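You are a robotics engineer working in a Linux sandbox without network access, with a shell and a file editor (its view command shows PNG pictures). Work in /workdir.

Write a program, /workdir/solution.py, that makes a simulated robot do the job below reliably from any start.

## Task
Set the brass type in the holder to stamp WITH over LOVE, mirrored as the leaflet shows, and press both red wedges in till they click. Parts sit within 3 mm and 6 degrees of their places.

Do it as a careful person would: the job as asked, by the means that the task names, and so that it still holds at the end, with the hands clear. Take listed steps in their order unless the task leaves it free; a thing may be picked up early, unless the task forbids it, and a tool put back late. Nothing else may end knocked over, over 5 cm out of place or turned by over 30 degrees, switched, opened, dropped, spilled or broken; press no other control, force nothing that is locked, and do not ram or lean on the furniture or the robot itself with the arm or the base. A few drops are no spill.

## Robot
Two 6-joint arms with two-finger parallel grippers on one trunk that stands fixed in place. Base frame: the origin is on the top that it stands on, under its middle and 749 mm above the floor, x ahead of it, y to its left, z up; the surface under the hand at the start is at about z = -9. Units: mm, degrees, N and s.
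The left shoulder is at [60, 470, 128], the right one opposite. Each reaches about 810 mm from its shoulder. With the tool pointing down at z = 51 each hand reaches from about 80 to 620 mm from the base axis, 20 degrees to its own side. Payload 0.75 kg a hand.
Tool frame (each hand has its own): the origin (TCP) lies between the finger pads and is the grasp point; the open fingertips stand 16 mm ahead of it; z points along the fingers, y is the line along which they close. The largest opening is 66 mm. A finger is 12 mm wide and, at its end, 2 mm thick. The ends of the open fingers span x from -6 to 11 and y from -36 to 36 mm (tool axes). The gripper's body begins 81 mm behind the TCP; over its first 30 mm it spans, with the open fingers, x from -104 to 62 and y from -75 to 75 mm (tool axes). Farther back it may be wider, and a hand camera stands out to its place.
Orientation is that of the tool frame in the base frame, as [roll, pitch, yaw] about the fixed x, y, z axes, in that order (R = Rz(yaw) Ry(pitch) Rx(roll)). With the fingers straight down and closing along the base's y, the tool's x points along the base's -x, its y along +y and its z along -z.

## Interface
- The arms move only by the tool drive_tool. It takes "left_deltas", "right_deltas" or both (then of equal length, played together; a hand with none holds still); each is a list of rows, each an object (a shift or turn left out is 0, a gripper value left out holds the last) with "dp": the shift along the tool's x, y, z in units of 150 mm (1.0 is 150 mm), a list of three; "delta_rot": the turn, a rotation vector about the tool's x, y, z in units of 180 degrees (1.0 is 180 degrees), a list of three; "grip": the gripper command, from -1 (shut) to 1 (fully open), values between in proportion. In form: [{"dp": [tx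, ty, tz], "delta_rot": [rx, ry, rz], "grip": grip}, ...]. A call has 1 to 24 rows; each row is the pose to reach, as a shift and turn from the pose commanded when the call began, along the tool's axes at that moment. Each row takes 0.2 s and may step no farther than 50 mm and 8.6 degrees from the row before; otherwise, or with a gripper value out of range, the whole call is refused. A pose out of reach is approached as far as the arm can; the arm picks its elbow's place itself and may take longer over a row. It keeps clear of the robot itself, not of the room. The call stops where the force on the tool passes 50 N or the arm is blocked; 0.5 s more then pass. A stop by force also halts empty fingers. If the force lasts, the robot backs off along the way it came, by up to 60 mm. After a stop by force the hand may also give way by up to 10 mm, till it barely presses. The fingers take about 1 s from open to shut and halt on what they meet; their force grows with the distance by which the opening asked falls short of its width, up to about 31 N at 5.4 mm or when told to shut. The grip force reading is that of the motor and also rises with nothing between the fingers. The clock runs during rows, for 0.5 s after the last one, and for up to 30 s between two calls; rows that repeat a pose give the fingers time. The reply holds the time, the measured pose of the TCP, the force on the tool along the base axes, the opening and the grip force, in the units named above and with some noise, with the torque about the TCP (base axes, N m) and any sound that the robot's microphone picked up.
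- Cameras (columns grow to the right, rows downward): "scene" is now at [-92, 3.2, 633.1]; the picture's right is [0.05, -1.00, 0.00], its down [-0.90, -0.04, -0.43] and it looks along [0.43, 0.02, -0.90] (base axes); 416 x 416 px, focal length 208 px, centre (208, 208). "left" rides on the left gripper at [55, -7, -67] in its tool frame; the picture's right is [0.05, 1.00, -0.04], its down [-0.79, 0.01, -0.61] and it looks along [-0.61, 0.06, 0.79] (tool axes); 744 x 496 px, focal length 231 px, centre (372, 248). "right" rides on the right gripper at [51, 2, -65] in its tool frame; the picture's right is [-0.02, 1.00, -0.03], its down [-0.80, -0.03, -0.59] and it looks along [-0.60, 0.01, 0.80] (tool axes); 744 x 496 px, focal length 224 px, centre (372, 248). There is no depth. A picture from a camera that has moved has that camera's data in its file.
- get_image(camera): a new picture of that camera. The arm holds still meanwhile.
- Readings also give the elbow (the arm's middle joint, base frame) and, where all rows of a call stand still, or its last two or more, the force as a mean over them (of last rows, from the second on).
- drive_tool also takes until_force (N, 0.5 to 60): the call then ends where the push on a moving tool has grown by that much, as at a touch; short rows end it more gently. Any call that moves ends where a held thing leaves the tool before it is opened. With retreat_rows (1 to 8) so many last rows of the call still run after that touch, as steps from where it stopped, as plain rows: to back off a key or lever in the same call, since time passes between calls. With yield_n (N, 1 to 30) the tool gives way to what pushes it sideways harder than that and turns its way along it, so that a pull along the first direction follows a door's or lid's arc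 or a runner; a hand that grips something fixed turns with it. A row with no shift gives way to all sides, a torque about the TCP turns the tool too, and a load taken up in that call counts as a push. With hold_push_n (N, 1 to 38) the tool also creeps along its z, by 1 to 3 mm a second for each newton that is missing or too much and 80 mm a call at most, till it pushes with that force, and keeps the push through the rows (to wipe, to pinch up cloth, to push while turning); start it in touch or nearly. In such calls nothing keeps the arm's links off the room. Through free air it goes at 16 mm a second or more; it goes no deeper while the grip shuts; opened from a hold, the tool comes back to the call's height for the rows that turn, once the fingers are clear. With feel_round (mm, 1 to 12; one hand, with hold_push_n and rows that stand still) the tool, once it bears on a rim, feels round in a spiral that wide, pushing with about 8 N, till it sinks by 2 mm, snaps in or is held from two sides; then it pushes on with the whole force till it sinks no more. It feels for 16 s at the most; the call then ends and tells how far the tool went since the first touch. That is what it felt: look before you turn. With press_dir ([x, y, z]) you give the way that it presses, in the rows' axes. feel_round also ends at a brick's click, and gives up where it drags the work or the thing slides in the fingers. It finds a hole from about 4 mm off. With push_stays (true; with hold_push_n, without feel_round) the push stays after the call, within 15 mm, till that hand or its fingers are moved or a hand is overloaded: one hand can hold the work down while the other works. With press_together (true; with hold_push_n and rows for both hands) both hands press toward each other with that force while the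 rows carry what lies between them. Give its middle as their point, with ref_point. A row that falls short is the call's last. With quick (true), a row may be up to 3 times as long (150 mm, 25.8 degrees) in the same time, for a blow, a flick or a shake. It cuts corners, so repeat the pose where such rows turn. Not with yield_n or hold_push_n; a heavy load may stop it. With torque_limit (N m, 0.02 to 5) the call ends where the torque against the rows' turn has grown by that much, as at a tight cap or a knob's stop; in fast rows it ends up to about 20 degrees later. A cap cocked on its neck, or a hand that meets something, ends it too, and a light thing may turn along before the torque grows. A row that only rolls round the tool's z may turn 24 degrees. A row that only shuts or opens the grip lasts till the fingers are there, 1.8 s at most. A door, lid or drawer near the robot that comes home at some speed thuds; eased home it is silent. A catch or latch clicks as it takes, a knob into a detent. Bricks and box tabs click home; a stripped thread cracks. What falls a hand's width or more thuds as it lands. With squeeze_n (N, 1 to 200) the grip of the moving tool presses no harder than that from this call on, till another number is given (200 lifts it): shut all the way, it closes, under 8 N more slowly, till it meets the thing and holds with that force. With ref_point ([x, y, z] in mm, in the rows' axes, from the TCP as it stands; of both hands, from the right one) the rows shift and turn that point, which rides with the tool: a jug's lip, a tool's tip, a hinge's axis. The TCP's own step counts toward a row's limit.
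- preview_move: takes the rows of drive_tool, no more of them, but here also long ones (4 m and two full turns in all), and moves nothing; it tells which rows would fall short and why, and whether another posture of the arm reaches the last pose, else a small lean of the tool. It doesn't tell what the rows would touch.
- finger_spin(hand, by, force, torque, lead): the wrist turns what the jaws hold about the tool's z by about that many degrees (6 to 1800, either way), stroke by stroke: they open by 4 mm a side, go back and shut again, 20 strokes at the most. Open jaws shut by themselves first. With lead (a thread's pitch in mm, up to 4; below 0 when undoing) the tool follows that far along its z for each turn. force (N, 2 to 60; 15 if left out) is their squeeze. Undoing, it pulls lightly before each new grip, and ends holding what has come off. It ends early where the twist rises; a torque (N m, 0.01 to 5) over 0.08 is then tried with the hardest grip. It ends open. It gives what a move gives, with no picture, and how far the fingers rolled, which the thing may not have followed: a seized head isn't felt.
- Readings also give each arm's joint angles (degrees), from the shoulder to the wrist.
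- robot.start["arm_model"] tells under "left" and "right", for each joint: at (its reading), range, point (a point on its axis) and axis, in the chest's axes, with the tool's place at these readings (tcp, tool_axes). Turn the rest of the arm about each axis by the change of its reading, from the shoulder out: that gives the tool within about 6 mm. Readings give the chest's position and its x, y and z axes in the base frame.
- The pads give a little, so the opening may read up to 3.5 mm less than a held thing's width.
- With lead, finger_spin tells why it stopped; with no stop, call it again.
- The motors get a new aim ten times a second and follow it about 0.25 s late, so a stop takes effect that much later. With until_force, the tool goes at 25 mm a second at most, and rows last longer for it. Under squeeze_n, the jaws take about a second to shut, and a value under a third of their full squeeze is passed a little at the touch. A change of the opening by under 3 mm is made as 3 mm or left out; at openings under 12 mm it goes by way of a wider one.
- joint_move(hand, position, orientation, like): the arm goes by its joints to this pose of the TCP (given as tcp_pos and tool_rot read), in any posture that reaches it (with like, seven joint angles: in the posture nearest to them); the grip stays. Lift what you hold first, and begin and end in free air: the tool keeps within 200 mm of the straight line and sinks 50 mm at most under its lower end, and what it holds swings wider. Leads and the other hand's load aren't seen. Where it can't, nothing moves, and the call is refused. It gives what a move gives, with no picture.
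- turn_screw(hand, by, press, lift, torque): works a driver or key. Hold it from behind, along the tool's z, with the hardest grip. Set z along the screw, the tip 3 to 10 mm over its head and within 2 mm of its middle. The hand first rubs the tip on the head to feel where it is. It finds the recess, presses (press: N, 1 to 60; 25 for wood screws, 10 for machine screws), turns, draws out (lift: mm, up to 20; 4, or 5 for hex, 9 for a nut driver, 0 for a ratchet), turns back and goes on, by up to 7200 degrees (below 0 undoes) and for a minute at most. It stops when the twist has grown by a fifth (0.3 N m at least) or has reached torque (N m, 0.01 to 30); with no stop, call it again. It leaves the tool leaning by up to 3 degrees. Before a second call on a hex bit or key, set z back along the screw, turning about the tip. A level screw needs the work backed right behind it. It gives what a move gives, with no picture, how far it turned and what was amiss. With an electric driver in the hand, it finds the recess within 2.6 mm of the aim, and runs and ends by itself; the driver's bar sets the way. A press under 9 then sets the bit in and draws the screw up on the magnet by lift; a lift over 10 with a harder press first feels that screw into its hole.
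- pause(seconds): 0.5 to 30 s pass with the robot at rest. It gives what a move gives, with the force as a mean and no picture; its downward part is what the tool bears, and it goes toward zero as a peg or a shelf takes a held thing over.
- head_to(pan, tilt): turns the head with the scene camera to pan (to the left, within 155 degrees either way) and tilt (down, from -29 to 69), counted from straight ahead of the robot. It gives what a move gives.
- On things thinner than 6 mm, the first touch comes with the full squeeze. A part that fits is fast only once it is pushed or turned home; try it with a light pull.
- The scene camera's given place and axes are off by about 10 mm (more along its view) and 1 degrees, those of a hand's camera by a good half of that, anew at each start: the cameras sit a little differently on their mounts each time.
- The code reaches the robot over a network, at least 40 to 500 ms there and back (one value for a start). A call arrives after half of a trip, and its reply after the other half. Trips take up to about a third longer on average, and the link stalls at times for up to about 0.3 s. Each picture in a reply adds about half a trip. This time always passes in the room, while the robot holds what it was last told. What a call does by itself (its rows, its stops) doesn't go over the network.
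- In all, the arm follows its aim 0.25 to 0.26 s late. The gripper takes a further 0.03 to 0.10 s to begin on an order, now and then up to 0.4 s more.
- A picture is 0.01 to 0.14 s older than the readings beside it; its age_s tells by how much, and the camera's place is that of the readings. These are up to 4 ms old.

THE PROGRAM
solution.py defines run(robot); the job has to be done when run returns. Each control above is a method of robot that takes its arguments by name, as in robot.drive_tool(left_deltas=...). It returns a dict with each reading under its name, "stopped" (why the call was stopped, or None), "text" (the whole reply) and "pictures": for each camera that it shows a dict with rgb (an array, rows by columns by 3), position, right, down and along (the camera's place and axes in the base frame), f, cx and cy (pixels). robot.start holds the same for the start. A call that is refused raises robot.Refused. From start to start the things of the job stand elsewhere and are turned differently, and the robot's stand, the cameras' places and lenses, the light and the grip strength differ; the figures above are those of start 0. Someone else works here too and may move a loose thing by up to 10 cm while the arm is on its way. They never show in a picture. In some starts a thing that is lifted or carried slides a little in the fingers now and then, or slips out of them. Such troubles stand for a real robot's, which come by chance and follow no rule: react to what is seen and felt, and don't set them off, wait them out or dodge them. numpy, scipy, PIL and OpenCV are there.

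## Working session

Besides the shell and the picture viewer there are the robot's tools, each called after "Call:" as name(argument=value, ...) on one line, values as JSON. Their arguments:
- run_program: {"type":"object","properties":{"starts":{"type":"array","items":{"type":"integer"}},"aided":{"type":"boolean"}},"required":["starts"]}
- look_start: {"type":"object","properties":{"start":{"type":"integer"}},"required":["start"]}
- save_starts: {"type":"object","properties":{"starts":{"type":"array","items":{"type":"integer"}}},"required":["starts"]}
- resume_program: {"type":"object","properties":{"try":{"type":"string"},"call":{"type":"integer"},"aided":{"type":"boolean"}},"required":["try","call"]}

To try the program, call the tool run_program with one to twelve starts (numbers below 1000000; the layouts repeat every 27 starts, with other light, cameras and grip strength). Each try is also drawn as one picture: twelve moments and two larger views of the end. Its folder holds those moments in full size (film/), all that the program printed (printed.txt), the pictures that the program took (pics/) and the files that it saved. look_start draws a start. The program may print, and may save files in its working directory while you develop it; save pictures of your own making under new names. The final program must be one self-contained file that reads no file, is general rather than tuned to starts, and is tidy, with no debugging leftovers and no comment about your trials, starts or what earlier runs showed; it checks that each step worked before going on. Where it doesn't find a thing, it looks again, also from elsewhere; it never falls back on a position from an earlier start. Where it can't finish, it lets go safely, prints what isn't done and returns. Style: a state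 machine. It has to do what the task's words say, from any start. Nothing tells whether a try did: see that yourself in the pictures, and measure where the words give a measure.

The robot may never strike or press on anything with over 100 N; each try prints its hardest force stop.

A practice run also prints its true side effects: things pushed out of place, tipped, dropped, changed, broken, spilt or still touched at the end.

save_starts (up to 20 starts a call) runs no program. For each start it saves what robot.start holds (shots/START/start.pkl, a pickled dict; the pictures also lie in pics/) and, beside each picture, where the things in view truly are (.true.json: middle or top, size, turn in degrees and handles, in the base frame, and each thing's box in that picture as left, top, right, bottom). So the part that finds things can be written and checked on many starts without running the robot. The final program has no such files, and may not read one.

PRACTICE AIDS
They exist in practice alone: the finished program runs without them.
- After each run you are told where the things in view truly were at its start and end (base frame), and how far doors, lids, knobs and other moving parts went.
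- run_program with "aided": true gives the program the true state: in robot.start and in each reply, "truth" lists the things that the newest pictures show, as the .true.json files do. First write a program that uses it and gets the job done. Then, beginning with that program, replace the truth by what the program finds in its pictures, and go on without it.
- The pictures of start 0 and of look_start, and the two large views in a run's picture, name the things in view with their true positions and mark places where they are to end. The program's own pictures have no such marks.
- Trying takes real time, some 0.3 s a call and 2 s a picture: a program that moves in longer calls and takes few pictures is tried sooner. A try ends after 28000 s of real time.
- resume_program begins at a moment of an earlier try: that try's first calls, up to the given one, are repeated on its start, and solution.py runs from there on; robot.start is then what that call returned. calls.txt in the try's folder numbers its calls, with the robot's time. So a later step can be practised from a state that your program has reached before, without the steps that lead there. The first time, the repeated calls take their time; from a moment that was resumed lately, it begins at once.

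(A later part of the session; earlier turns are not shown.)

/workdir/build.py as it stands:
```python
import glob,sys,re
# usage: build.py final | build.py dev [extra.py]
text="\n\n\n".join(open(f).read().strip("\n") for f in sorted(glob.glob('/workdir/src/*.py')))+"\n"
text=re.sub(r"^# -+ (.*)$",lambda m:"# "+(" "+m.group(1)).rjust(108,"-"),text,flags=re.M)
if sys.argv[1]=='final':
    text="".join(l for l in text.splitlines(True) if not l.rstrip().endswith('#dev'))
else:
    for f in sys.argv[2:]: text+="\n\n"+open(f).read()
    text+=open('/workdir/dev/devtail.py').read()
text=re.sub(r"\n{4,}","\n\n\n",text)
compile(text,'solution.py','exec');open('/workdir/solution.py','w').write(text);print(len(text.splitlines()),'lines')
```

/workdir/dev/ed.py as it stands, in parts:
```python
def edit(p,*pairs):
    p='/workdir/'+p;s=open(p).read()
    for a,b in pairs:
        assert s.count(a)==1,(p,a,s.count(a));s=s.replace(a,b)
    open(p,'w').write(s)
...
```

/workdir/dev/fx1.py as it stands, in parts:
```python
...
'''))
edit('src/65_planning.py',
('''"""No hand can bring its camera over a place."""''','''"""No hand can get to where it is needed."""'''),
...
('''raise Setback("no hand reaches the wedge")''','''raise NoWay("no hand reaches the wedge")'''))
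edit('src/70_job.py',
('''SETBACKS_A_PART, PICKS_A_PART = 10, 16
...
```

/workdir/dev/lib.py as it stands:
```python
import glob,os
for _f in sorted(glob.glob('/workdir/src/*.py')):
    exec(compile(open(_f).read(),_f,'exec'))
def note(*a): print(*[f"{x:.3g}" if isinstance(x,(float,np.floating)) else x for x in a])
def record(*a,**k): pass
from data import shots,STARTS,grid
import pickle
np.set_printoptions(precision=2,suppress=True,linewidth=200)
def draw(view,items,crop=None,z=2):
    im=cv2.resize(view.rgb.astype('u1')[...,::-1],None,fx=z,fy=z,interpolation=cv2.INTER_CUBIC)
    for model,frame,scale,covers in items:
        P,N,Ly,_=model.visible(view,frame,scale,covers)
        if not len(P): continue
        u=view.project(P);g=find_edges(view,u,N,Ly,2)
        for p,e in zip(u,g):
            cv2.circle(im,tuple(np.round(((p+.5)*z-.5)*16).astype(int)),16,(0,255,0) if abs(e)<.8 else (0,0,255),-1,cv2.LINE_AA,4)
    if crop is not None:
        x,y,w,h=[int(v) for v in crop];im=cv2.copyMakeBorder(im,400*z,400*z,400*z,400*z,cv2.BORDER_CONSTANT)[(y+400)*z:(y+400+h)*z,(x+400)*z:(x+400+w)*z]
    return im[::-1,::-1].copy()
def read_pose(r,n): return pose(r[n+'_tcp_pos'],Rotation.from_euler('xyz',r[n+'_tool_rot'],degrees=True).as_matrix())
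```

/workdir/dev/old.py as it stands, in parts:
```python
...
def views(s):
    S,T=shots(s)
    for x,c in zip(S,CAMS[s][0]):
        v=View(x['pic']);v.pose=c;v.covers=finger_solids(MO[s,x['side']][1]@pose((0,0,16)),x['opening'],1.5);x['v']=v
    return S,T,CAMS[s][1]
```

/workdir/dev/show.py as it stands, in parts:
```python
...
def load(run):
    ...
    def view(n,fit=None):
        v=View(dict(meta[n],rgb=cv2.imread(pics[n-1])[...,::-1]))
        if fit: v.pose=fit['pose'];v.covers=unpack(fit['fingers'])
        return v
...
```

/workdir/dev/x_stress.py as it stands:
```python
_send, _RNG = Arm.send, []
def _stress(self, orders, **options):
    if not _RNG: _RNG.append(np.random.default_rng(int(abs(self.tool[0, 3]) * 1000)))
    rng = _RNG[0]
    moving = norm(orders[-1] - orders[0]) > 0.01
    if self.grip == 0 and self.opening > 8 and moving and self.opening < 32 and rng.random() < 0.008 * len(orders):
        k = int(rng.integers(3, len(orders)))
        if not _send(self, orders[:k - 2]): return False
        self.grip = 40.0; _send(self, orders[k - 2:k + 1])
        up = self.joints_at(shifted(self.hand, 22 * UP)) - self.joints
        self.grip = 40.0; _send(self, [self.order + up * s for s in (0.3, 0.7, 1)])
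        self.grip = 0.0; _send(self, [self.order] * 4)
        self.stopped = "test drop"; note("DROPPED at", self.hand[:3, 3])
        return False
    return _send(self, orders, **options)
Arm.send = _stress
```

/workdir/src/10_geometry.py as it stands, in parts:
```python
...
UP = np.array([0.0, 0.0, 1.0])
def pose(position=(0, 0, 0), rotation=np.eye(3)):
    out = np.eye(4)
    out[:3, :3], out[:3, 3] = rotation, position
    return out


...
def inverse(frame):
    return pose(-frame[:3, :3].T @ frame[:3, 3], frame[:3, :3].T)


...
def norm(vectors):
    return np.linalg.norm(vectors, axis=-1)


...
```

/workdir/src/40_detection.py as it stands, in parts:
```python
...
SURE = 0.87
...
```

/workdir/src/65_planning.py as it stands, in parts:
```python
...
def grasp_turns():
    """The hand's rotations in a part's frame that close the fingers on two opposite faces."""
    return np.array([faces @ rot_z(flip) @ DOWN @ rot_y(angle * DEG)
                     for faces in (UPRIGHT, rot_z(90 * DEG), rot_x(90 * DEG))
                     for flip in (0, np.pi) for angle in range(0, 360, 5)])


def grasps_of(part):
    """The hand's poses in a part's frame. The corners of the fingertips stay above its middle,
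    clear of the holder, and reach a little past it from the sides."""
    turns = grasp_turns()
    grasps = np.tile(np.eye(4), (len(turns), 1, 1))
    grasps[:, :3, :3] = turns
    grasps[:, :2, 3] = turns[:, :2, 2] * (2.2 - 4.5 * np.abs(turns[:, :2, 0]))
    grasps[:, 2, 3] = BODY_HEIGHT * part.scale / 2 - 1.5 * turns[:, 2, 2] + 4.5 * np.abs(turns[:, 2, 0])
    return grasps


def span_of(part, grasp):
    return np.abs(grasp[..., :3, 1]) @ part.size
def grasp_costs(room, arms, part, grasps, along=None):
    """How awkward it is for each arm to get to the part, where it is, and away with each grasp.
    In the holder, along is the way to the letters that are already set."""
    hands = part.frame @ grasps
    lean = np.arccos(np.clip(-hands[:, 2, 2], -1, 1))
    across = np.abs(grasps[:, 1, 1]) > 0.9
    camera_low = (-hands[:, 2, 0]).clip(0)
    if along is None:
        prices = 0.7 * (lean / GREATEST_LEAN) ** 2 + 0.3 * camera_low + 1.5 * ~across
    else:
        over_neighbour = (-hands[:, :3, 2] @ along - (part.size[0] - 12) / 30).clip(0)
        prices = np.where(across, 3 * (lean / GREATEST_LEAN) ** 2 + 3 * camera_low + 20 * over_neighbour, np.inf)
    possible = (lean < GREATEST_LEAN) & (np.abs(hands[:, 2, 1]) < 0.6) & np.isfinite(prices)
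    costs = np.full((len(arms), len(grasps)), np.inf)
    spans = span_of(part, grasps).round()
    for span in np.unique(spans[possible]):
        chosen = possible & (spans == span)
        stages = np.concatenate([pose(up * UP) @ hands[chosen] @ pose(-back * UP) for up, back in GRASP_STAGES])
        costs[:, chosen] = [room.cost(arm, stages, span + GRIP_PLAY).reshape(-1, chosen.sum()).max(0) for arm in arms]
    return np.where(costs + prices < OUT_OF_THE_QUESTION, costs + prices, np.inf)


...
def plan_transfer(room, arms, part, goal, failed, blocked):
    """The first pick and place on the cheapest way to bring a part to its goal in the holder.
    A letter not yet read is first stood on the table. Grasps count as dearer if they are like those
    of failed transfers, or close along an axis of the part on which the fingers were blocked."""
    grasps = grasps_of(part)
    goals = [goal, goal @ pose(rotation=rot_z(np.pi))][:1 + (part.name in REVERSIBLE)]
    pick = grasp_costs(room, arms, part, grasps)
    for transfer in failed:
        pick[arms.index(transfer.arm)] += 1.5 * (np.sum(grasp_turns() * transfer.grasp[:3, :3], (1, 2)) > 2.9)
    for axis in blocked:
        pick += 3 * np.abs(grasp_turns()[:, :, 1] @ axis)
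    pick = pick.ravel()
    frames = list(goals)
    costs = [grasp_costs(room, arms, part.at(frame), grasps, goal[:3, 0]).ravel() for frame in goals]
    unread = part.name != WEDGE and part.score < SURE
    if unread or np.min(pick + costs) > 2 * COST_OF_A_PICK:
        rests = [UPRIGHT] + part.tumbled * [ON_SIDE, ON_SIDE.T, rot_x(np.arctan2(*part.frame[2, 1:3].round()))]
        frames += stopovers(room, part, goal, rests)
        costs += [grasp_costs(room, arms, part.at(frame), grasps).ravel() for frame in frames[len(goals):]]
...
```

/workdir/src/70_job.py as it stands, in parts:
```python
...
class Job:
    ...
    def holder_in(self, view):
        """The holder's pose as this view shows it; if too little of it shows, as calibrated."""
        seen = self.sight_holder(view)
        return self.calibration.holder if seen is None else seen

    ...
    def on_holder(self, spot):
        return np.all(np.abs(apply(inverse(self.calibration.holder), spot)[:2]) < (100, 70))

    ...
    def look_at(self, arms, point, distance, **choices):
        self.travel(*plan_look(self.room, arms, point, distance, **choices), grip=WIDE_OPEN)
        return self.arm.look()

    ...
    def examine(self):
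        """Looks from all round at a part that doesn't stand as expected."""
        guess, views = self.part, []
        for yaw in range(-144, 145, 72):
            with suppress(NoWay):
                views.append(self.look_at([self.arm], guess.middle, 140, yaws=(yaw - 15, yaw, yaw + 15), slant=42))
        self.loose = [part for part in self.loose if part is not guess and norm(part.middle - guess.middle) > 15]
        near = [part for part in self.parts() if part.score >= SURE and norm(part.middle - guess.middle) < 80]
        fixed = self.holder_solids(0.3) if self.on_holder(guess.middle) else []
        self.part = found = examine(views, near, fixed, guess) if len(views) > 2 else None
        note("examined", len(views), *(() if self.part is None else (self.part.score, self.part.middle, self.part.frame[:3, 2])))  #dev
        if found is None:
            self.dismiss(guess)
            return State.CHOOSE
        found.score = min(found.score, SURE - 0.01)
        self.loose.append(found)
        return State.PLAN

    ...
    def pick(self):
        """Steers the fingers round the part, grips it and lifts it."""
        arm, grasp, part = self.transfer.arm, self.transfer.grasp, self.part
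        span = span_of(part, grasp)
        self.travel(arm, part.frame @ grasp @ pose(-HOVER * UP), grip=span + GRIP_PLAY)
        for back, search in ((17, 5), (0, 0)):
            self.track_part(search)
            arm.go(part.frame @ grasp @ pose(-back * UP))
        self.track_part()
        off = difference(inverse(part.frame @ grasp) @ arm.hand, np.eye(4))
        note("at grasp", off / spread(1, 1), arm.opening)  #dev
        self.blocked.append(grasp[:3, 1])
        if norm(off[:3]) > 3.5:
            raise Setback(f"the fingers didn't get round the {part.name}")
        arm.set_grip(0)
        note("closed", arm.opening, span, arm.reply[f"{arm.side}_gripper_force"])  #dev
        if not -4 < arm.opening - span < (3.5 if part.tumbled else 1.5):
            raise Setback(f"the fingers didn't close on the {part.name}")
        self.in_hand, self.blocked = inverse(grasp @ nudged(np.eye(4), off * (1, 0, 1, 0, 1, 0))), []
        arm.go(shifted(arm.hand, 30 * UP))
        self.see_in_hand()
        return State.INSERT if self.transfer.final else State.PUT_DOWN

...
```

Call:
run_program(starts=[43,44,48,49,50,51], aided=true)

```text
start 43: the program ran to its end; ended at 1972 s after 914 calls; force stops 0; side effects: none; picture: runs/037_start43/film.png
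truly, at the start (base frame, mm): letter w type middle [345.0, 324.0, 10.0], turned 50.0 degrees; letter i type middle [321.0, -229.0, 10.0], turned 166.0 degrees; letter t type middle [234.0, 404.0, 10.0], turned 119.0 degrees; letter h type middle [217.0, -324.0, 10.0], turned -102.0 degrees; letter l type middle [350.0, 423.0, 10.0], turned 43.0 degrees; letter o type middle [253.0, 278.0, 10.0], turned 175.0 degrees; letter v type middle [211.0, -141.0, 10.0], turned 124.0 degrees; letter e type middle [229.0, -198.0, 10.0], turned -175.0 degrees; locking wedge middle [121.0, 71.0, 1.0], turned 177.0 degrees; locking wedge middle [330.0, -282.0, 10.0], turned 39.0 degrees; glue remover bottle middle [524.0, 478.0, 105.0], turned -22.0 degrees; wooden type tray middle [290.0, 346.0, -2.0], turned -84.0 degrees; letter a type middle [244.0, 341.0, 11.0], turned -84.0 degrees; letter n type middle [346.0, 271.0, 9.0], turned -84.0 degrees; wooden type tray middle [268.0, -222.0, -2.0], turned -85.0 degrees; framed proof middle [609.0, -210.0, 45.0], turned -147.0 degrees
truly, at the end (base frame, mm): letter w type middle [315.0, 31.0, 18.0], turned -84.0 degrees; letter i type middle [312.0, 53.0, 18.0], turned 96.0 degrees; letter t type middle [311.0, 70.0, 18.0], turned -84.0 degrees; letter h type middle [308.0, 92.0, 18.0], turned 96.0 degrees; letter l type middle [265.0, 20.0, 18.0], turned -84.0 degrees; letter o type middle [263.0, 42.0, 18.0], turned 96.0 degrees; letter v type middle [260.0, 67.0, 18.0], turned -84.0 degrees; letter e type middle [258.0, 89.0, 18.0], turned -84.0 degrees; locking wedge middle [256.0, 108.0, 17.0], turned -85.0 degrees; locking wedge middle [306.0, 113.0, 17.0], turned 96.0 degrees; letter a type middle [244.0, 341.0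, 11.0], turned -84.0 degrees; wooden type tray middle [290.0, 346.0, -2.0], turned -84.0 degrees; glue remover bottle middle [524.0, 478.0, 105.0], turned -22.0 degrees; letter n type middle [346.0, 271.0, 9.0], turned -84.0 degrees; wooden type tray middle [268.0, -222.0, -2.0], turned -85.0 degrees; letter f type middle [308.0, -139.0, 10.0], turned -85.0 degrees
INSERT: the right arm was stopped: test drop
PUT_DOWN: the left arm was stopped: test drop
INSERT: the left arm was stopped: test drop
INSERT: the right arm was stopped: test drop
PUT_DOWN: the left arm was stopped: test drop
INSERT: the left arm was stopped: test drop
PUT_DOWN: the left arm was stopped: test drop
INSERT: the right arm was stopped: stopped in row 7 (right hand): the held thing left the tool; the commanded pose is now the measured one
PUT_DOWN: the right arm was stopped: test drop
PUT_DOWN: the left arm was stopped: test drop
INSERT: the left arm was stopped: test drop
INSERT: the left arm was stopped: test drop
INSERT: the wedge sits oddly in the fingers
[914 p322 1972s] cpu 148

start 44: the program ran to its end; ended at 1112 s after 575 calls; force stops 0; side effects: none; picture: runs/037_start44/film.png
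truly, at the start (base frame, mm): letter w type middle [295.0, 269.0, 13.0], turned 167.0 degrees; letter i type middle [325.0, -278.0, 13.0], turned -81.0 degrees; letter t type middle [163.0, 212.0, 13.0], turned 123.0 degrees; letter h type middle [254.0, -231.0, 13.0], turned -11.0 degrees; letter l type middle [250.0, -287.0, 13.0], turned 102.0 degrees; letter o type middle [209.0, 377.0, 13.0], turned -154.0 degrees; letter v type middle [239.0, -348.0, 13.0], turned 154.0 degrees; letter e type middle [306.0, -375.0, 13.0], turned 134.0 degrees; locking wedge middle [442.0, 202.0, 4.0], turned -21.0 degrees; locking wedge middle [320.0, 340.0, 12.0], turned -32.0 degrees; letter f type middle [340.0, -222.0, 12.0], turned -94.0 degrees; letter n type middle [265.0, 207.0, 12.0], turned -107.0 degrees; wooden type tray middle [289.0, -292.0, 0.0], turned -94.0 degrees; wooden type tray middle [242.0, 290.0, 0.0], turned -107.0 degrees; letter a type middle [198.0, 303.0, 12.0], turned -107.0 degrees; type setting leaflet middle [607.0, -12.0, 136.0], turned -91.0 degrees
truly, at the end (base frame, mm): letter w type middle [362.0, -49.0, 21.0], turned -91.0 degrees; letter i type middle [363.0, -27.0, 21.0], turned 89.0 degrees; letter t type middle [363.0, -9.0, 21.0], turned -91.0 degrees; letter h type middle [364.0, 14.0, 21.0], turned -92.0 degrees; letter l type middle [310.0, -54.0, 21.0], turned -91.0 degrees; letter o type middle [312.0, -31.0, 21.0], turned -91.0 degrees; letter v type middle [312.0, -6.0, 21.0], turned -91.0 degrees; letter e type middle [312.0, 17.0, 21.0], turned -92.0 degrees; locking wedge middle [313.0, 37.0, 20.0], turned 88.0 degrees; locking wedge middle [364.0, 36.0, 20.0], turned -91.0 degrees; glue bottle middle [389.0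, 525.0, 82.0], turned -10.0 degrees; letter a type middle [198.0, 303.0, 12.0], turned -107.0 degrees; wooden type tray middle [289.0, -292.0, 0.0], turned -94.0 degrees; wooden type tray middle [242.0, 290.0, 0.0], turned -107.0 degrees; letter f type middle [340.0, -222.0, 12.0], turned -94.0 degrees; letter n type middle [265.0, 207.0, 12.0], turned -107.0 degrees
INSERT: the right arm was stopped: test drop
PICK: the right arm was stopped: test drop
PICK: the right arm was stopped: test drop
INSERT: the left arm was stopped: test drop
INSERT: the right arm was stopped: test drop
INSERT: the left arm was stopped: test drop
PICK: the left arm was stopped: test drop
INSERT: the right arm was stopped: test drop
[575 p195 1112s] cpu 57.3

start 48: the program ran to its end; ended at 1557 s after 701 calls; force stops 0; side effects: none; picture: runs/037_start48/film.png
truly, at the start (base frame, mm): letter w type middle [317.0, 248.0, 11.0], turned -85.0 degrees; letter i type middle [294.0, -264.0, 11.0], turned -161.0 degrees; letter t type middle [180.0, 250.0, 11.0], turned 115.0 degrees; letter h type middle [183.0, -367.0, 11.0], turned 119.0 degrees; letter l type middle [190.0, -290.0, 11.0], turned 78.0 degrees; letter o type middle [176.0, -209.0, 11.0], turned -99.0 degrees; letter v type middle [250.0, 352.0, 11.0], turned -138.0 degrees; letter e type middle [350.0, 336.0, 11.0], turned 176.0 degrees; locking wedge middle [348.0, -107.0, 3.0], turned -114.0 degrees; locking wedge middle [277.0, -344.0, 10.0], turned -34.0 degrees; letter f type middle [286.0, -206.0, 11.0], turned -90.0 degrees; type setting leaflet middle [540.0, 25.0, 117.0], turned -91.0 degrees; letter n type middle [277.0, 201.0, 11.0], turned -115.0 degrees; wooden type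 tray middle [268.0, 286.0, -1.0], turned -115.0 degrees; letter a type middle [227.0, 306.0, 12.0], turned -115.0 degrees; wooden type tray middle [241.0, -279.0, -1.0], turned -90.0 degrees
truly, at the end (base frame, mm): letter w type middle [294.0, -56.0, 19.0], turned -96.0 degrees; letter i type middle [297.0, -34.0, 19.0], turned -96.0 degrees; letter t type middle [299.0, -18.0, 19.0], turned -96.0 degrees; letter h type middle [301.0, 4.0, 19.0], turned 84.0 degrees; letter l type middle [245.0, -56.0, 19.0], turned -96.0 degrees; letter o type middle [248.0, -35.0, 19.0], turned -96.0 degrees; letter v type middle [250.0, -10.0, 19.0], turned -96.0 degrees; letter e type middle [252.0, 12.0, 19.0], turned -96.0 degrees; locking wedge middle [255.0, 31.0, 18.0], turned 84.0 degrees; locking wedge middle [304.0, 25.0, 18.0], turned 84.0 degrees; glue bottle middle [368.0, -520.0, 81.0], turned 155.0 degrees; letter a type middle [228.0, 306.0, 12.0], turned -115.0 degrees; framed proof middle [476.0, -413.0, 45.0], turned -77.0 degrees; wooden type tray middle [268.0, 286.0, -1.0], turned -115.0 degrees; wooden type tray middle [241.0, -279.0, -1.0], turned -90.0 degrees; letter n type middle [277.0, 201.0, 11.0], turned -115.0 degrees
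INSERT: the left arm was stopped: test drop
PUT_DOWN: the left arm was stopped: test drop
INSERT: the right arm was stopped: test drop
INSERT: the right arm was stopped: test drop
INSERT: the left arm was stopped: test drop
INSERT: the right arm was stopped: test drop
INSERT: the left arm was stopped: test drop
INSERT: the left arm was stopped: test drop
INSERT: the left arm was stopped: test drop
INSERT: the left arm was stopped: test drop
[701 p243 1557s] cpu 89.1

start 49: the program ran to its end; ended at 1124 s after 498 calls; force stops 0; side effects: none; picture: runs/037_start49/film.png
truly, at the start (base frame, mm): letter w type middle [336.0, 324.0, 10.0], turned 16.0 degrees; letter i type middle [296.0, -235.0, 10.0], turned 105.0 degrees; letter t type middle [219.0, -236.0, 10.0], turned 39.0 degrees; letter h type middle [167.0, -175.0, 10.0], turned -17.0 degrees; letter l type middle [233.0, 254.0, 10.0], turned -95.0 degrees; letter o type middle [206.0, 355.0, 10.0], turned 76.0 degrees; letter v type middle [193.0, -323.0, 10.0], turned -84.0 degrees; letter e type middle [295.0, -288.0, 10.0], turned -103.0 degrees; locking wedge middle [431.0, -153.0, 1.0], turned 40.0 degrees; locking wedge middle [306.0, 369.0, 9.0], turned -23.0 degrees; letter f type middle [275.0, -154.0, 10.0], turned -79.0 degrees; wooden type tray middle [245.0, -231.0, -2.0], turned -79.0 degrees; letter n type middle [334.0, 254.0, 9.0], turned -80.0 degrees; type setting leaflet middle [584.0, -6.0, 126.0], turned -89.0 degrees; letter a type middle [235.0, 309.0, 10.0], turned -80.0 degrees; wooden type tray middle [279.0, 316.0, -2.0], turned -80.0 degrees
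truly, at the end (base frame, mm): letter w type middle [333.0, 4.0, 17.0], turned -89.0 degrees; letter i type middle [332.0, 25.0, 17.0], turned 91.0 degrees; letter t type middle [332.0, 41.0, 17.0], turned -89.0 degrees; letter h type middle [331.0, 63.0, 17.0], turned -89.0 degrees; letter l type middle [233.0, 254.0, 10.0], turned -95.0 degrees; letter o type middle [206.0, 355.0, 10.0], turned 76.0 degrees; letter v type middle [193.0, -323.0, 10.0], turned -84.0 degrees; letter e type middle [295.0, -288.0, 10.0], turned -103.0 degrees; locking wedge middle [330.0, 83.0, 20.0], turned 88.0 degrees; glue bottle middle [356.0, 545.0, 80.0], turned -84.0 degrees; letter a type middle [235.0, 309.0, 10.0], turned -80.0 degrees; wooden type tray middle [279.0, 316.0, -2.0], turned -80.0 degrees; glue remover bottle middle [527.0, 341.0, 106.0], turned 158.0 degrees; letter n type middle [334.0, 254.0, 9.0], turned -80.0 degrees; wooden type tray middle [245.0, -231.0, -2.0], turned -79.0 degrees; framed proof middle [558.0, -364.0, 42.0], turned -133.0 degrees
INSERT: the right arm was stopped: test drop
INSERT: the left arm was stopped: test drop
PUT_DOWN: the right arm was stopped: test drop
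INSERT: the left arm was stopped: test drop
INSERT: the left arm was stopped: test drop
INSERT: the left arm was stopped: test drop
PICK: the fingers didn't get round the wedge
PICK: the wedge is no longer where it was
PICK: the fingers didn't get round the wedge
PICK: the fingers didn't get round the wedge
PICK: the fingers didn't get round the wedge
PICK: the wedge is no longer where it was
PICK: the fingers didn't get round the wedge
Not done: the wedge of line 1.
Not done: the L of line 2.
Not done: the O of line 2.
Not done: the V of line 2.
Not done: the E of line 2.
Not done: the wedge of line 2.
[498 p178 1124s] cpu 95.5

start 50: the program ran to its end; ended at 2491 s after 1124 calls; force stops 0; side effects: none; picture: runs/037_start50/film.png
truly, at the start (base frame, mm): letter w type middle [332.0, 305.0, 15.0], turned -107.0 degrees; letter i type middle [334.0, -284.0, 15.0], turned -77.0 degrees; letter t type middle [344.0, -327.0, 15.0], turned -80.0 degrees; letter h type middle [233.0, 356.0, 15.0], turned -93.0 degrees; letter l type middle [272.0, -281.0, 15.0], turned 168.0 degrees; letter o type middle [264.0, -383.0, 15.0], turned 35.0 degrees; letter v type middle [247.0, -208.0, 15.0], turned -25.0 degrees; letter e type middle [201.0, 238.0, 15.0], turned 43.0 degrees; locking wedge middle [238.0, 12.0, 7.0], turned 136.0 degrees; locking wedge middle [317.0, 354.0, 15.0], turned 41.0 degrees; wooden type tray middle [301.0, -274.0, 4.0], turned -76.0 degrees; letter f type middle [327.0, -189.0, 16.0], turned -76.0 degrees; letter n type middle [316.0, 228.0, 16.0], turned -87.0 degrees; type setting leaflet middle [568.0, 42.0, 139.0], turned -92.0 degrees; framed proof middle [593.0, -331.0, 52.0], turned -76.0 degrees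; letter a type middle [222.0, 300.0, 15.0], turned -87.0 degrees
truly, at the end (base frame, mm): letter w type middle [373.0, -22.0, 22.0], turned -90.0 degrees; letter i type middle [373.0, -2.0, 22.0], turned -90.0 degrees; letter t type middle [373.0, 13.0, 22.0], turned -90.0 degrees; letter h type middle [373.0, 33.0, 22.0], turned -90.0 degrees; letter l type middle [328.0, -27.0, 22.0], turned -90.0 degrees; letter o type middle [329.0, -8.0, 22.0], turned -90.0 degrees; letter v type middle [328.0, 15.0, 22.0], turned -90.0 degrees; letter e type middle [328.0, 35.0, 22.0], turned -90.0 degrees; locking wedge middle [373.0, 52.0, 21.0], turned -90.0 degrees; locking wedge middle [328.0, 52.0, 21.0], turned -90.0 degrees; glue bottle middle [352.0, 503.0, 86.0], turned 133.0 degrees; letter a type middle [222.0, 300.0, 15.0], turned -87.0 degrees; wooden type tray middle [267.0, 302.0, 4.0], turned -87.0 degrees; wooden type tray middle [301.0, -274.0, 4.0], turned -76.0 degrees; letter n type middle [316.0, 228.0, 16.0], turned -87.0 degrees; letter f type middle [327.0, -189.0, 16.0], turned -76.0 degrees
PUT_DOWN: the left arm was stopped: test drop
PICK: the fingers didn't get round the T
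INSERT: the left arm was stopped: test drop
PICK: the right arm was stopped: test drop
PICK: the left arm was stopped: test drop
PRESS: the left arm was stopped: test drop
INSERT: the right arm was stopped: test drop
PUT_DOWN: the right arm was stopped: stopped in row 16 (right hand): the held thing left the tool; the commanded pose is now the measured one
INSERT: the left arm was stopped: test drop
INSERT: the left arm was stopped: test drop
PUT_DOWN: the right arm was stopped: stopped in row 15 (right hand): the held thing left the tool; the commanded pose is now the measured one
PICK: the right arm was stopped: test drop
PUT_DOWN: the right arm was stopped: test drop
PICK: the right arm was stopped: test drop
INSERT: the right arm was stopped: test drop
INSERT: the left arm was stopped: test drop
INSERT: the left arm was stopped: test drop
INSERT: the left arm was stopped: test drop
PICK: the left arm was stopped: stopped in row 8 (left hand): the held thing left the tool; the commanded pose is now the measured one
PUT_DOWN: the left arm was stopped: test drop
PUT_DOWN: the left arm was stopped: test drop
INSERT: the left arm was stopped: test drop
[1124 p382 2491s] cpu 182

start 51: the program ran to its end; ended at 1364 s after 684 calls; force stops 0; side effects: none; picture: runs/037_start51/film.png
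truly, at the start (base frame, mm): letter w type middle [339.0, 375.0, 15.0], turned 88.0 degrees; letter i type middle [361.0, -163.0, 15.0], turned -82.0 degrees; letter t type middle [337.0, 474.0, 15.0], turned -154.0 degrees; letter h type middle [258.0, -127.0, 15.0], turned 139.0 degrees; letter l type middle [262.0, -203.0, 15.0], turned -16.0 degrees; letter o type middle [245.0, 473.0, 15.0], turned -175.0 degrees; letter v type middle [284.0, -294.0, 15.0], turned -62.0 degrees; letter e type middle [215.0, 332.0, 15.0], turned 114.0 degrees; locking wedge middle [168.0, 207.0, 6.0], turned 110.0 degrees; locking wedge middle [365.0, -273.0, 14.0], turned 94.0 degrees; letter f type middle [333.0, -114.0, 14.0], turned -74.0 degrees; letter n type middle [313.0, 314.0, 15.0], turned -94.0 degrees; wooden type tray middle [272.0, 393.0, 2.0], turned -94.0 degrees; letter a type middle [225.0, 397.0, 14.0], turned -94.0 degrees; wooden type tray middle [308.0, -200.0, 2.0], turned -74.0 degrees; glue remover bottle middle [513.0, 518.0, 110.0], turned 137.0 degrees
truly, at the end (base frame, mm): letter w type middle [312.0, 30.0, 22.0], turned -88.0 degrees; letter i type middle [311.0, 52.0, 22.0], turned -89.0 degrees; letter t type middle [311.0, 69.0, 22.0], turned -89.0 degrees; letter h type middle [310.0, 91.0, 22.0], turned -88.0 degrees; letter l type middle [262.0, 23.0, 22.0], turned -88.0 degrees; letter o type middle [261.0, 45.0, 22.0], turned 92.0 degrees; letter v type middle [260.0, 70.0, 22.0], turned -88.0 degrees; letter e type middle [260.0, 92.0, 22.0], turned -88.0 degrees; locking wedge middle [310.0, 112.0, 21.0], turned 91.0 degrees; locking wedge middle [260.0, 111.0, 21.0], turned -89.0 degrees; glue bottle middle [390.0, 599.0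, 84.0], turned 25.0 degrees; letter a type middle [225.0, 397.0, 14.0], turned -94.0 degrees; glue bottle middle [479.0, -391.0, 84.0], turned 158.0 degrees; wooden type tray middle [272.0, 393.0, 2.0], turned -94.0 degrees; letter n type middle [313.0, 314.0, 15.0], turned -94.0 degrees; glue remover bottle middle [513.0, 518.0, 110.0], turned 137.0 degrees
INSERT: the left arm was stopped: test drop
PICK: the wedge is no longer where it was
INSERT: the right arm was stopped: test drop
PUT_DOWN: the left arm was stopped: test drop
PUT_DOWN: the left arm was stopped: test drop
INSERT: the left arm was stopped: test drop
INSERT: the right arm was stopped: test drop
INSERT: the left arm was stopped: test drop
PUT_DOWN: the right arm was stopped: test drop
INSERT: the left arm was stopped: test drop
PUT_DOWN: the left arm was stopped: test drop
[684 p240 1364s] cpu 101
```

```bash
cd /workdir && n=$(grep -n "DROPPED" runs/037_start49/notes.txt | tail -1 | cut -d: -f1); sed -n "$((n-6)),$((n+62))p" runs/037_start49/notes.txt | grep -v "STATE CHOOSE\|calibration" | cut -c1-200; cd dev; python3 - <<'EOF'
import pickle
L=pickle.load(open('/workdir/runs/037_start49/log.pkl','rb'))
last=None
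for m in L:
    if m['kind']=='call' and m['reply'].get('pictures') and m['pic']>120:
        t=[(t['centre'],t['yaw'],t['tilt'],t['foot_top_z']) for t in m['reply']['truth'] if 'wedge' in t['name'] and abs(t['centre'][1]-83)<30]
        if t!=last: print(m['pic'],t)
        last=t
EOF
```

```text
[312 p106 673s] track 0.908 [-0.33 -0. -0.51 -0.46 1.24 -0.09] ground 7.9
[314 p107 675s] track 0.858 [ 0.25 -0.16 -0.15 -0.67 -0.62 0.09] ground 7.93
[314 p107 675s] at grasp [ 0.7 -0.25 -1.15 0.43 0.74 0.15] 34
[315 p107 677s] closed 23.8 24.8 24.9
[317 p108 679s] in hand wedge 0.895 [-0.1 0. 0.1 -0.5 0.2 0.4] 0.895 [-0.1 0. 0.1 -0.5 0.2 0.4]
[317 p108 679s] STATE INSERT
[321 p108 686s] DROPPED at [317.3 101.28 77. ]
[321 p108 686s] SETBACK the left arm was stopped: test drop
[321 p108 686s] STATE RECOVER
[322 p108 688s] STATE SEARCH
[324 p109 690s] found N 0.963 [339.99 250.48 4.31] -7.7 [-0.01 -0.02 1. ] 98.5
[324 p109 690s] found T 0.905 [332.93 34.37 14.73] 2.75 [-0.01 -0.02 1. ] -89
[324 p109 690s] found H 0.873 [333.31 54.03 12.17] 0.272 [-0.01 -0. 1. ] 90.5
[324 p109 690s] found W 0.898 [333.8 -5.1 12.83] 1.01 [0.01 0. 1. ] -89.7
[324 p109 690s] found I 0.846 [334.04 13.47 9.82] -2.04 [-0.01 0.02 1. ] 89.8
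[324 p109 690s] stray [336.92 80.18 12.77]
[324 p109 690s] stray [551.62 -16.14 12.77]
[324 p109 690s] stray [611.7 -49.08 12.77]
[324 p109 690s] stray [659.51 11.83 12.77]
[324 p109 690s] stray [ 580.92 -200.44 12.77]
[324 p109 690s] STATE INSPECT
[326 p110 695s] found T 0.904 [332.11 34.34 15.35] 3.52 [-0.01 0. 1. ] -89.4
[326 p110 695s] found H 0.905 [331.4 55.86 15.45] 3.76 [-0. -0. 1.] 90.5
[326 p110 695s] found I 0.825 [332.23 16.2 13.33] 1.12 [-0.03 0.03 1. ] 90.6
[326 p110 695s] found W 0.862 [332.56 -5.02 13.41] 1.46 [0.01 0.01 1. ] -89.5
[326 p110 695s] STATE EXAMINE
[337 p115 723s] examined 5 0.756 [331.67 76.82 20.94] [ 0.48 -0.01 0.88]
[337 p115 723s] STATE PLAN
[337 p115 723s] plan wedge right costs 3.44 0.554 2.54 grasp z [-0.71 0. -0.71] to [200.17 -70.71 -7.23] [0. 0. 1.]
[337 p115 723s] STATE PICK
[342 p116 744s] track 0.904 [-0.42 -0.39 -1.14 0.63 -0.3 -0.02] ground 4.46
[344 p117 746s] track 0.925 [-0.54 0.58 -0.65 0.86 -0.36 -0.61] ground 3.75
[345 p117 748s] surprise right [ 5.53 -2.92 5.01 0.42 -0.25 -0.28]
[346 p118 748s] track 0.882 [ 0.04 -0.06 -0.19 0.01 -0.09 -0.16] ground 3.58
[346 p118 748s] at grasp [ 3.65 2.42 -6.71 -0.03 0.52 -0.2 ] 33.6
[346 p118 748s] SETBACK the fingers didn't get round the wedge
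[346 p118 748s] STATE RECOVER
[347 p118 751s] STATE INSPECT
[348 p118 752s] sync right [-0.02 1.25 0.59 -0.21 -0.12 -0.18] None
[352 p119 764s] found T 0.895 [333.96 32.79 13.72] 0.928 [-0.06 0.04 1. ] -88.4
[352 p119 764s] found H 0.902 [333.14 55.16 14.33] 1.79 [-0.06 0.02 1. ] 91.1
[352 p119 764s] found W 0.879 [332.36 -1.47 17.09] 5 [ 0.03 -0.01 1. ] -89.8
[352 p119 764s] found I 0.729 [333.36 12.89 8.91] -3.23 [0.03 0.03 1. ] 89.2
[352 p119 764s] STATE EXAMINE
[364 p124 796s] examined 5 0.719 [331.5 75.86 20.54] [0.47 0.04 0.88]
[364 p124 796s] STATE PLAN
[364 p124 796s] plan wedge left costs 2.98 1.74 2.51 grasp z [ 0. 0.5 -0.87] to [140.17 199.29 -7.23] [0. 0. 1.]
[364 p124 796s] STATE PICK
[366 p125 802s] track 0.804 [-0.03 0.36 2.06 0.45 1.53 1.09] ground 6.73
[368 p126 805s] track 0.623 [-1.21 -0.32 -1.92 -0.12 0.22 -0.69] ground 4.76
[368 p126 805s] SETBACK the wedge is no longer where it was
[368 p126 805s] STATE RECOVER
[369 p126 807s] STATE INSPECT
[371 p127 809s] found T 0.918 [332.02 34.24 15.56] 3.49 [-0. 0.04 1. ] -89.1
[371 p127 809s] found H 0.972 [331.78 56.26 16.35] 4.58 [-0.01 0. 1. ] 90.5
[371 p127 809s] found W 0.905 [332.06 -3.01 14.88] 2.93 [0.01 0.01 1. ] -89.4
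[371 p127 809s] found wedge 0.749 [333.75 76.44 19.24] 7.92 [0.05 0. 1. ] 88.4
[371 p127 809s] STATE EXAMINE
[382 p132 837s] examined 5 0.578 [332.04 73.89 23.03] [ 0.05 1. -0.02]
[382 p132 837s] STATE PLAN
[382 p132 837s] plan wedge left costs 3.6 1.74 5.32 grasp z [-0.87 0.5 0. ] to [219.41 73.95 0.71] [-0.87 0.5 0. ]
[382 p132 837s] STATE PICK
[384 p133 846s] track 0.555 [-0.48 1.11 -1.41 1.09 1.07 -2.5 ] ground 8.59
[386 p134 848s] track 0.47 [ 0.16 0.5 1.46 1.19 -0.93 -2.23] ground 10.2
[387 p134 850s] surprise left [ 0.62 0.18 4.03 -0.49 -0.16 0.27]
121 []
```

```bash
cd /workdir/dev && python3 show.py 037_start49 f111 f112 f113 f114 f118 f135 f172 f174 f178;  n=$(grep -n "DROPPED" ../runs/037_start49/notes.txt | tail -1 | cut -d: -f1); sed -n "$((n+62)),\$p" ../runs/037_start49/notes.txt | grep "examined\|plan\|at grasp\|SETB\|found wedge" | cut -c1-200
```

```text
[388 p135 850s] at grasp [ 0.66 -0.69 -4.24 -2.19 -0.75 -0.64] 30.4
[388 p135 850s] SETBACK the fingers didn't get round the wedge
[403 p141 886s] examined 5
[405 p142 892s] found wedge 0.861 [417.35 154.07 5.54] -5.19 [ 0. 0. -1.] 133
[405 p142 892s] found wedge 0.748 [334.07 76.27 18.97] 8.23 [0. 0. 1.] 88.5
[418 p148 926s] examined 5 0.6 [332.02 76.26 21.53] [ 0.45 -0.01 0.89]
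[418 p148 926s] plan wedge left costs 2.53 1.89 2.54 grasp z [ 0. 0.5 -0.87] to [200.17 -70.71 -7.23] [0. 0. 1.]
[425 p151 944s] at grasp [-1.23 -0.81 -4.77 -1.07 -0.32 0.17] 24.4
[425 p151 944s] SETBACK the fingers didn't get round the wedge
[441 p157 982s] examined 5 0.73 [331.21 76.16 20.95] [0.46 0.03 0.89]
[441 p157 982s] plan wedge right costs 7.32 0.554 2.54 grasp z [-0.71 0. -0.71] to [200.17 -70.71 -7.23] [0. 0. 1.]
[450 p160 1008s] at grasp [ 3.15 2.07 -3.85 -0.35 0.48 0.16] 33.6
[450 p160 1008s] SETBACK the fingers didn't get round the wedge
[468 p166 1054s] examined 5 0.768 [331.41 75.68 20.03] [0.46 0.03 0.89]
[468 p166 1054s] plan wedge left costs 8.12 1.74 2.51 grasp z [ 0. 0.5 -0.87] to [140.17 199.29 -7.23] [0. 0. 1.]
[474 p169 1066s] SETBACK the wedge is no longer where it was
[488 p175 1098s] examined 5 0.793 [331.07 76.28 20.19] [ 0.47 -0. 0.88]
[488 p175 1098s] plan wedge left costs 8.41 1.89 2.54 grasp z [ 0. 0.5 -0.87] to [200.17 -70.71 -7.23] [0. 0. 1.]
[495 p178 1116s] at grasp [-0.16 -1.47 -4.99 -0.63 0.35 -0.46] 24.8
[495 p178 1116s] SETBACK the fingers didn't get round the wedge
```

View /tmp/m.png

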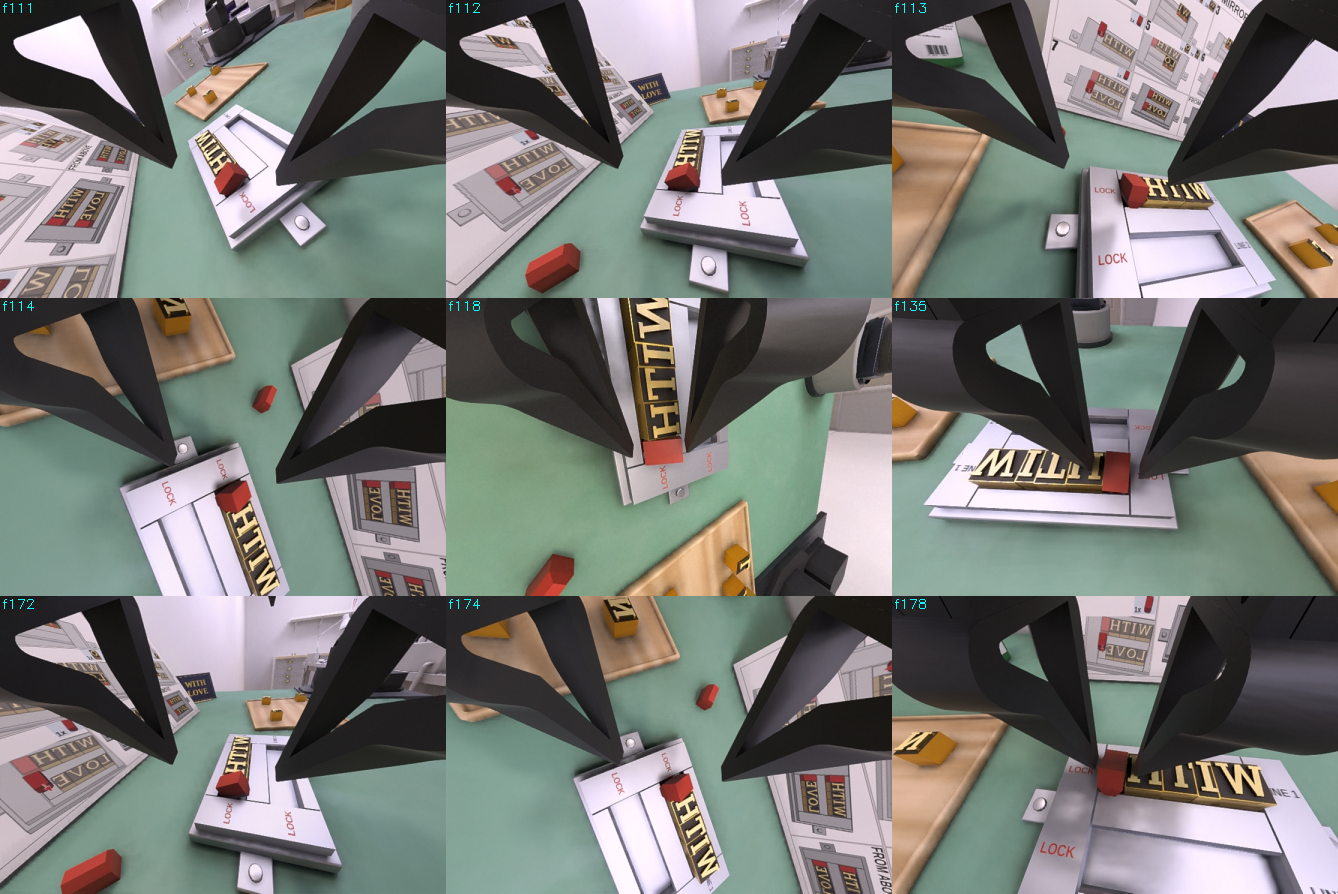

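```bash
cd /workdir/dev && cat x_resume.py | head -40; cat > fx3.py <<'EOF'
from ed import *
edit('src/65_planning.py',
('''    clear of the holder, and reach a little past it from the sides."""''','''    clear of the holder, and reach a little past it from the sides. A part that lies oddly may
    leave no room for that, so it gets each grasp a second time, less deep."""'''),
('''    return grasps


def span_of''','''    return grasps if part.score >= SURE else np.r_[grasps, grasps @ pose(-5 * UP)]


def span_of'''),
('''    possible = (lean''','''    prices[len(grasp_turns()):] += 0.75
    possible = (lean'''),
('np.sum(grasp_turns() * transfer.grasp[:3, :3], (1, 2))','np.sum(grasps[:, :3, :3] * transfer.grasp[:3, :3], (1, 2))'),
('np.abs(grasp_turns()[:, :, 1] @ axis)','np.abs(grasps[:, :3, 1] @ axis)'))
EOF
python3 fx3.py; cd ..; python3 build.py dev dev/x_stress.py; cd dev; export OMP_NUM_THREADS=1 OPENBLAS_NUM_THREADS=1; timeout 250 python3 replay.py 036_start44 | tail -1; grep "examined" -A2 /tmp/replay/notes.txt | head -3 | cut -c1-200;  timeout 300 python3 replay.py 037_start49 | tail -1; grep "plan wedge" /tmp/replay/notes.txt | cut -c1-200
```

```text
_FILLED=10
_survey=Job.survey
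def _s(self):
    for i,slot in enumerate(self.slots[:_FILLED]):
        slot.part=Part(slot.name,pose(slot.place*self.calibration.scale),self.calibration.scale);slot.locked=i<_FILLED-1
    return _survey(self)
Job.survey=_s
2251 lines
[163 p55 332s] cpu 23.7
[162 p55 327s] examined 5 0.684 [358.53 -19.47 16.56] [-0.04 -1. 0.01]
[162 p55 327s] STATE PLAN
[162 p55 327s] plan I right costs 2.01 1.74 2.51 grasp z [-0.77 0. -0.64] to [ 234.28 -100.41 -5.09] [0. 0. 1.]
[389 p135 853s] cpu 67.4
[217 p74 460s] plan wedge left costs 0.0371 0.00796 0 grasp z [ 0. 0. -1.] to [331.96 76.31 7.66] [0. 0. 1.]
[237 p80 498s] plan wedge right costs 2.52 2.44 6.42 grasp z [-0.64 -0.77 0. ] to [160.92 123.95 0.68] [0.87 0.5 0. ]
[257 p86 549s] plan wedge left costs 0.789 0.532 2.53 grasp z [ 0.71 -0. -0.71] to [210.17 119.29 -7.26] [0. 0. 1.]
[275 p92 589s] plan wedge left costs 0.0945 0.00796 0 grasp z [ 0. 0. -1.] to [331.96 76.31 7.66] [0. 0. 1.]
[308 p104 662s] plan wedge left costs 0.12 0.545 0 grasp z [-0.34 0. -0.94] to [331.64 76.27 7.69] [0. 0. 1.]
[337 p115 723s] plan wedge right costs 2.53 1.3 2.54 grasp z [-0.71 0. -0.71] to [200.17 -70.71 -7.23] [0. 0. 1.]
[364 p124 796s] plan wedge left costs 2.98 1.74 2.51 grasp z [ 0. 0.5 -0.87] to [140.17 199.29 -7.23] [0. 0. 1.]
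[382 p132 837s] plan wedge left costs 2.44 2.36 5.32 grasp z [-0.94 0.34 0. ] to [219.41 73.95 0.71] [-0.87 0.5 0. ]
```

```bash
cd /workdir && cat src/55_calibration.py; sed -n 1,213p src/50_arm.py | grep -n "def look" -A28
```

```text
# ------------------------------------------------- calibrating both arms on the bolted-down holder

ARM_DOUBT = np.r_[np.array([1.5, 1.5, 1.5, 3, 2, 3]) * DEG, spread(3, 0.4)[:5], spread((0.4, 0.4, 0.8), 0.3)]


class Calibration:
    """Estimates the holder's place and size and the arms' errors from all views of the holder."""

    def __init__(self, arms, spot):
        self.arms = arms
        self.prior = np.r_[spot, 5.0, -90 * DEG, 1.0, np.zeros(2 * len(ARM_DOUBT))]
        self.stiffness = np.diag(np.r_[30, 30, 6, 20 * DEG, 0.06, ARM_DOUBT, ARM_DOUBT] ** -2.0)
        self.state, self.covariance = self.prior.copy(), np.linalg.inv(self.stiffness)
        self.sightings = []

    @property
    def holder(self):
        return pose(self.state[:3], rot_z(self.state[3]))

    @property
    def scale(self):
        return self.state[4]

    @property
    def table(self):
        return self.state[2] - HOLDER_FLOOR * self.scale

    def columns(self, arm):
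        return 5 + len(ARM_DOUBT) * self.arms.index(arm) + np.arange(len(ARM_DOUBT))

    def mismatch(self, arm, joints, seen):
        """How far off the holder is where a view puts it, and how that changes with the state.
        seen is its pose in the camera's frame, were its scale 1."""
        tool, points, axes = linkage(arm.side, joints + arm.errors[:6])
        stand = arm.stand
        hand = stand @ tool @ arm.fingertips
        camera = hand @ arm.mount
        holder = camera @ pose(seen[:3, 3] * self.scale, seen[:3, :3])

        def turns(about, through):
            return np.c_[np.cross(about, holder[:3, 3] - through), about]

        slopes = np.zeros((6, len(self.state)))
        slopes[(0, 1, 2, 5), (0, 1, 2, 3)] = -1
        slopes[:3, 4] = camera[:3, :3] @ seen[:3, 3]
        slopes[:, self.columns(arm)] = np.r_[
            turns(axes @ stand[:3, :3].T, apply(stand, points)), np.eye(3, 6), turns(np.eye(2, 3), SHOULDERS[arm.side]),
            hand[:3, :3].T @ np.eye(3, 6), turns(hand[:3, :3].T, hand[:3, 3])].T
        return difference(holder, self.holder), slopes

    def doubt(self, arm, view):
        """The covariance of the holder's pose in this view's frame."""
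        seen = inverse(view.pose) @ self.holder
        slopes = self.mismatch(arm, arm.joints, pose(seen[:3, 3] / self.scale, seen[:3, :3]))[1]
        slopes = np.kron(np.eye(2), view.pose[:3, :3].T) @ slopes
        return 2 * slopes @ self.covariance @ slopes.T + np.diag(spread(0.5, 0.15) ** 2)

    def add(self, arm, view, fit):
        turn = np.kron(np.eye(2), view.pose[:3, :3])
        noise = 4 * turn @ np.linalg.inv(fit.information + 1e-6 * np.eye(6)) @ turn.T + np.diag(spread(0.15, 0.06) ** 2)
        unscaled = pose(fit.frame[:3, 3] / self.scale, fit.frame[:3, :3])
        self.sightings.append((arm, view.given, unscaled, np.linalg.inv(noise)))
        joints = [each.joints_of(given) for each, given, _, _ in self.sightings]
        for tolerance in (1e6, 300, 30, 15):
            matrix, pull = self.stiffness.copy(), self.stiffness @ (self.prior - self.state)
            for (each, _, seen, weight), angles in zip(self.sightings, joints):
                off, slopes = self.mismatch(each, angles, seen)
                weighted = slopes.T @ weight / (1 + off @ weight @ off / tolerance)
                matrix += weighted @ slopes
                pull -= weighted @ off
            self.covariance = np.linalg.inv(matrix)
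            self.state = self.state + self.covariance @ pull
            for each in self.arms:
                each.errors = self.state[self.columns(each)]
        view.pose = arm.hand @ arm.mount
        note("calibration", arm.side, self.state[:3], self.state[3] / DEG, self.scale, off / spread(1, 1))  #dev

    def sight_holder(self, arm, view, covers=()):
        """Finds the holder in a view and learns from it. Gives its pose as seen from there, or None."""
        def best_fit(frames, reaches):
            return max((fit_model(view, model, frame, self.scale, 4 * doubt, reaches, covers, expected)
                        for frame in frames), key=lambda each: each.support)

        model, doubt = holder_model(), self.doubt(arm, view)
        expected = inverse(view.pose) @ self.holder
        axes = expected[:3, :3]
        reach = np.minimum(2.2 * np.sqrt(np.diag(axes.T @ doubt[:3, :3] @ axes)), (55, 55, 30))
        guess = expected
        if reach.max() > 4:
            swing = np.ceil(min(2.2 * np.sqrt(np.trace(doubt[3:, 3:])) / DEG, 24) / 3 - 0.5) * 3
            frames = [expected @ pose(rotation=rot_z(yaw * DEG)) for yaw in np.arange(-swing, swing + 1, 3)]
            steps = (2.5, 2.5, 7)
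            shifts = box(*[np.arange(-count, count + 1) for count in reach // steps]) * steps
            starts = rough_poses(view, model, frames, self.scale, shifts @ axes.T, 6, covers, blur=2.5)
            guess = best_fit(starts, (10, 8, 6, 4, 3, 2)).frame
        starts = [guess @ pose((along, 0, 0)) for along in ((0, -3, 3) if reach[0] > 2 else (0,))]
        fit = best_fit(starts, (3, 2, 2, 1.5))
        note("holder", fit.support, fit.count, reach, (inverse(expected) @ fit.frame)[:3, 3])  #dev
        if fit.support < 0.6 or fit.count < 60:
            return None
        self.add(arm, view, fit)
        seen = self.sightings[-1][2]
        return pose(apply(view.pose, seen[:3, 3] * self.scale), self.holder[:3, :3])
88:    def look(self):
89-        view = View(self.robot.get_image(camera=self.side)["pictures"][self.side])
90-        if len(self.read_mounts) < 12:
91-            self.read_mounts.append(inverse(view.given) @ self.tool)
92-        self.joints = self.joints_of(view.given)
93-        if self.mount is None:
94-            self.find_fingers(view)
95-        view.pose = self.hand @ self.mount
96-        view.covers = finger_solids(inverse(self.mount), self.opening + 2, 0.7)
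97-        return view
98-
99-    def find_fingers(self, view):
100-        """Measures where the camera truly sits from where it sees the fingers."""
101-        model, given = finger_model(self.opening), self.read_mounts[-1] @ FINGERTIPS
102-        shifts = box(*[np.arange(-15, 15.1, 1.5)] * 2, np.arange(-21, 21.1, 3))
103-        fit = max((fit_model(view, model, start, 1, np.diag(spread(6, 0.4) ** 2), prior=given)
104-                   for start in rough_poses(view, model, [given], 1, shifts, 4)), key=lambda each: each.support)
105-        note("fingers", self.side, fit.support, difference(fit.frame, given)[:3])  #dev
106-        if fit.support < 0.6:
107-            raise Setback(f"the {self.side} camera doesn't show its fingers clearly")
108-        self.mount = inverse(fit.frame)
109-
110-    def trail_terms(self, joints, ways):
111-        loads = joint_loads(self.side, joints)
112-        return np.hstack([np.diag(term) for term in (np.ones(6), loads, -ways, -ways * np.abs(loads))])
113-
114-    def learn_trail(self, ways):
115-        slopes = jacobian(self.side, self.joints)
116-        terms = slopes @ self.trail_terms(self.joints, ways)
```

```bash
cd /workdir/dev && cat > fx4.py <<'EOF'
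from ed import *
edit('src/65_planning.py',('prices[len(grasp_turns()):] += 0.75','prices[len(grasp_turns()):] += 0.4'))
edit('src/70_job.py',
('''                views.append(self.look_at([self.arm], guess.middle, 140, yaws=(yaw - 15, yaw, yaw + 15), slant=42))
''','''                view = self.look_at([self.arm], guess.middle, 140, yaws=(yaw - 15, yaw, yaw + 15), slant=42)
                if self.on_holder(guess.middle):
                    in_holder = inverse(self.holder_in(view)) @ view.pose
                    view.pose = self.calibration.holder @ in_holder
                views.append(view)
'''),
('if norm(off[:3]) > 3.5:','if norm(off[:3] / (3.5, 3.5, 5)) > 1:'))
EOF
python3 fx4.py; cd ..; python3 build.py dev dev/x_stress.py
```

```text
2255 lines
```

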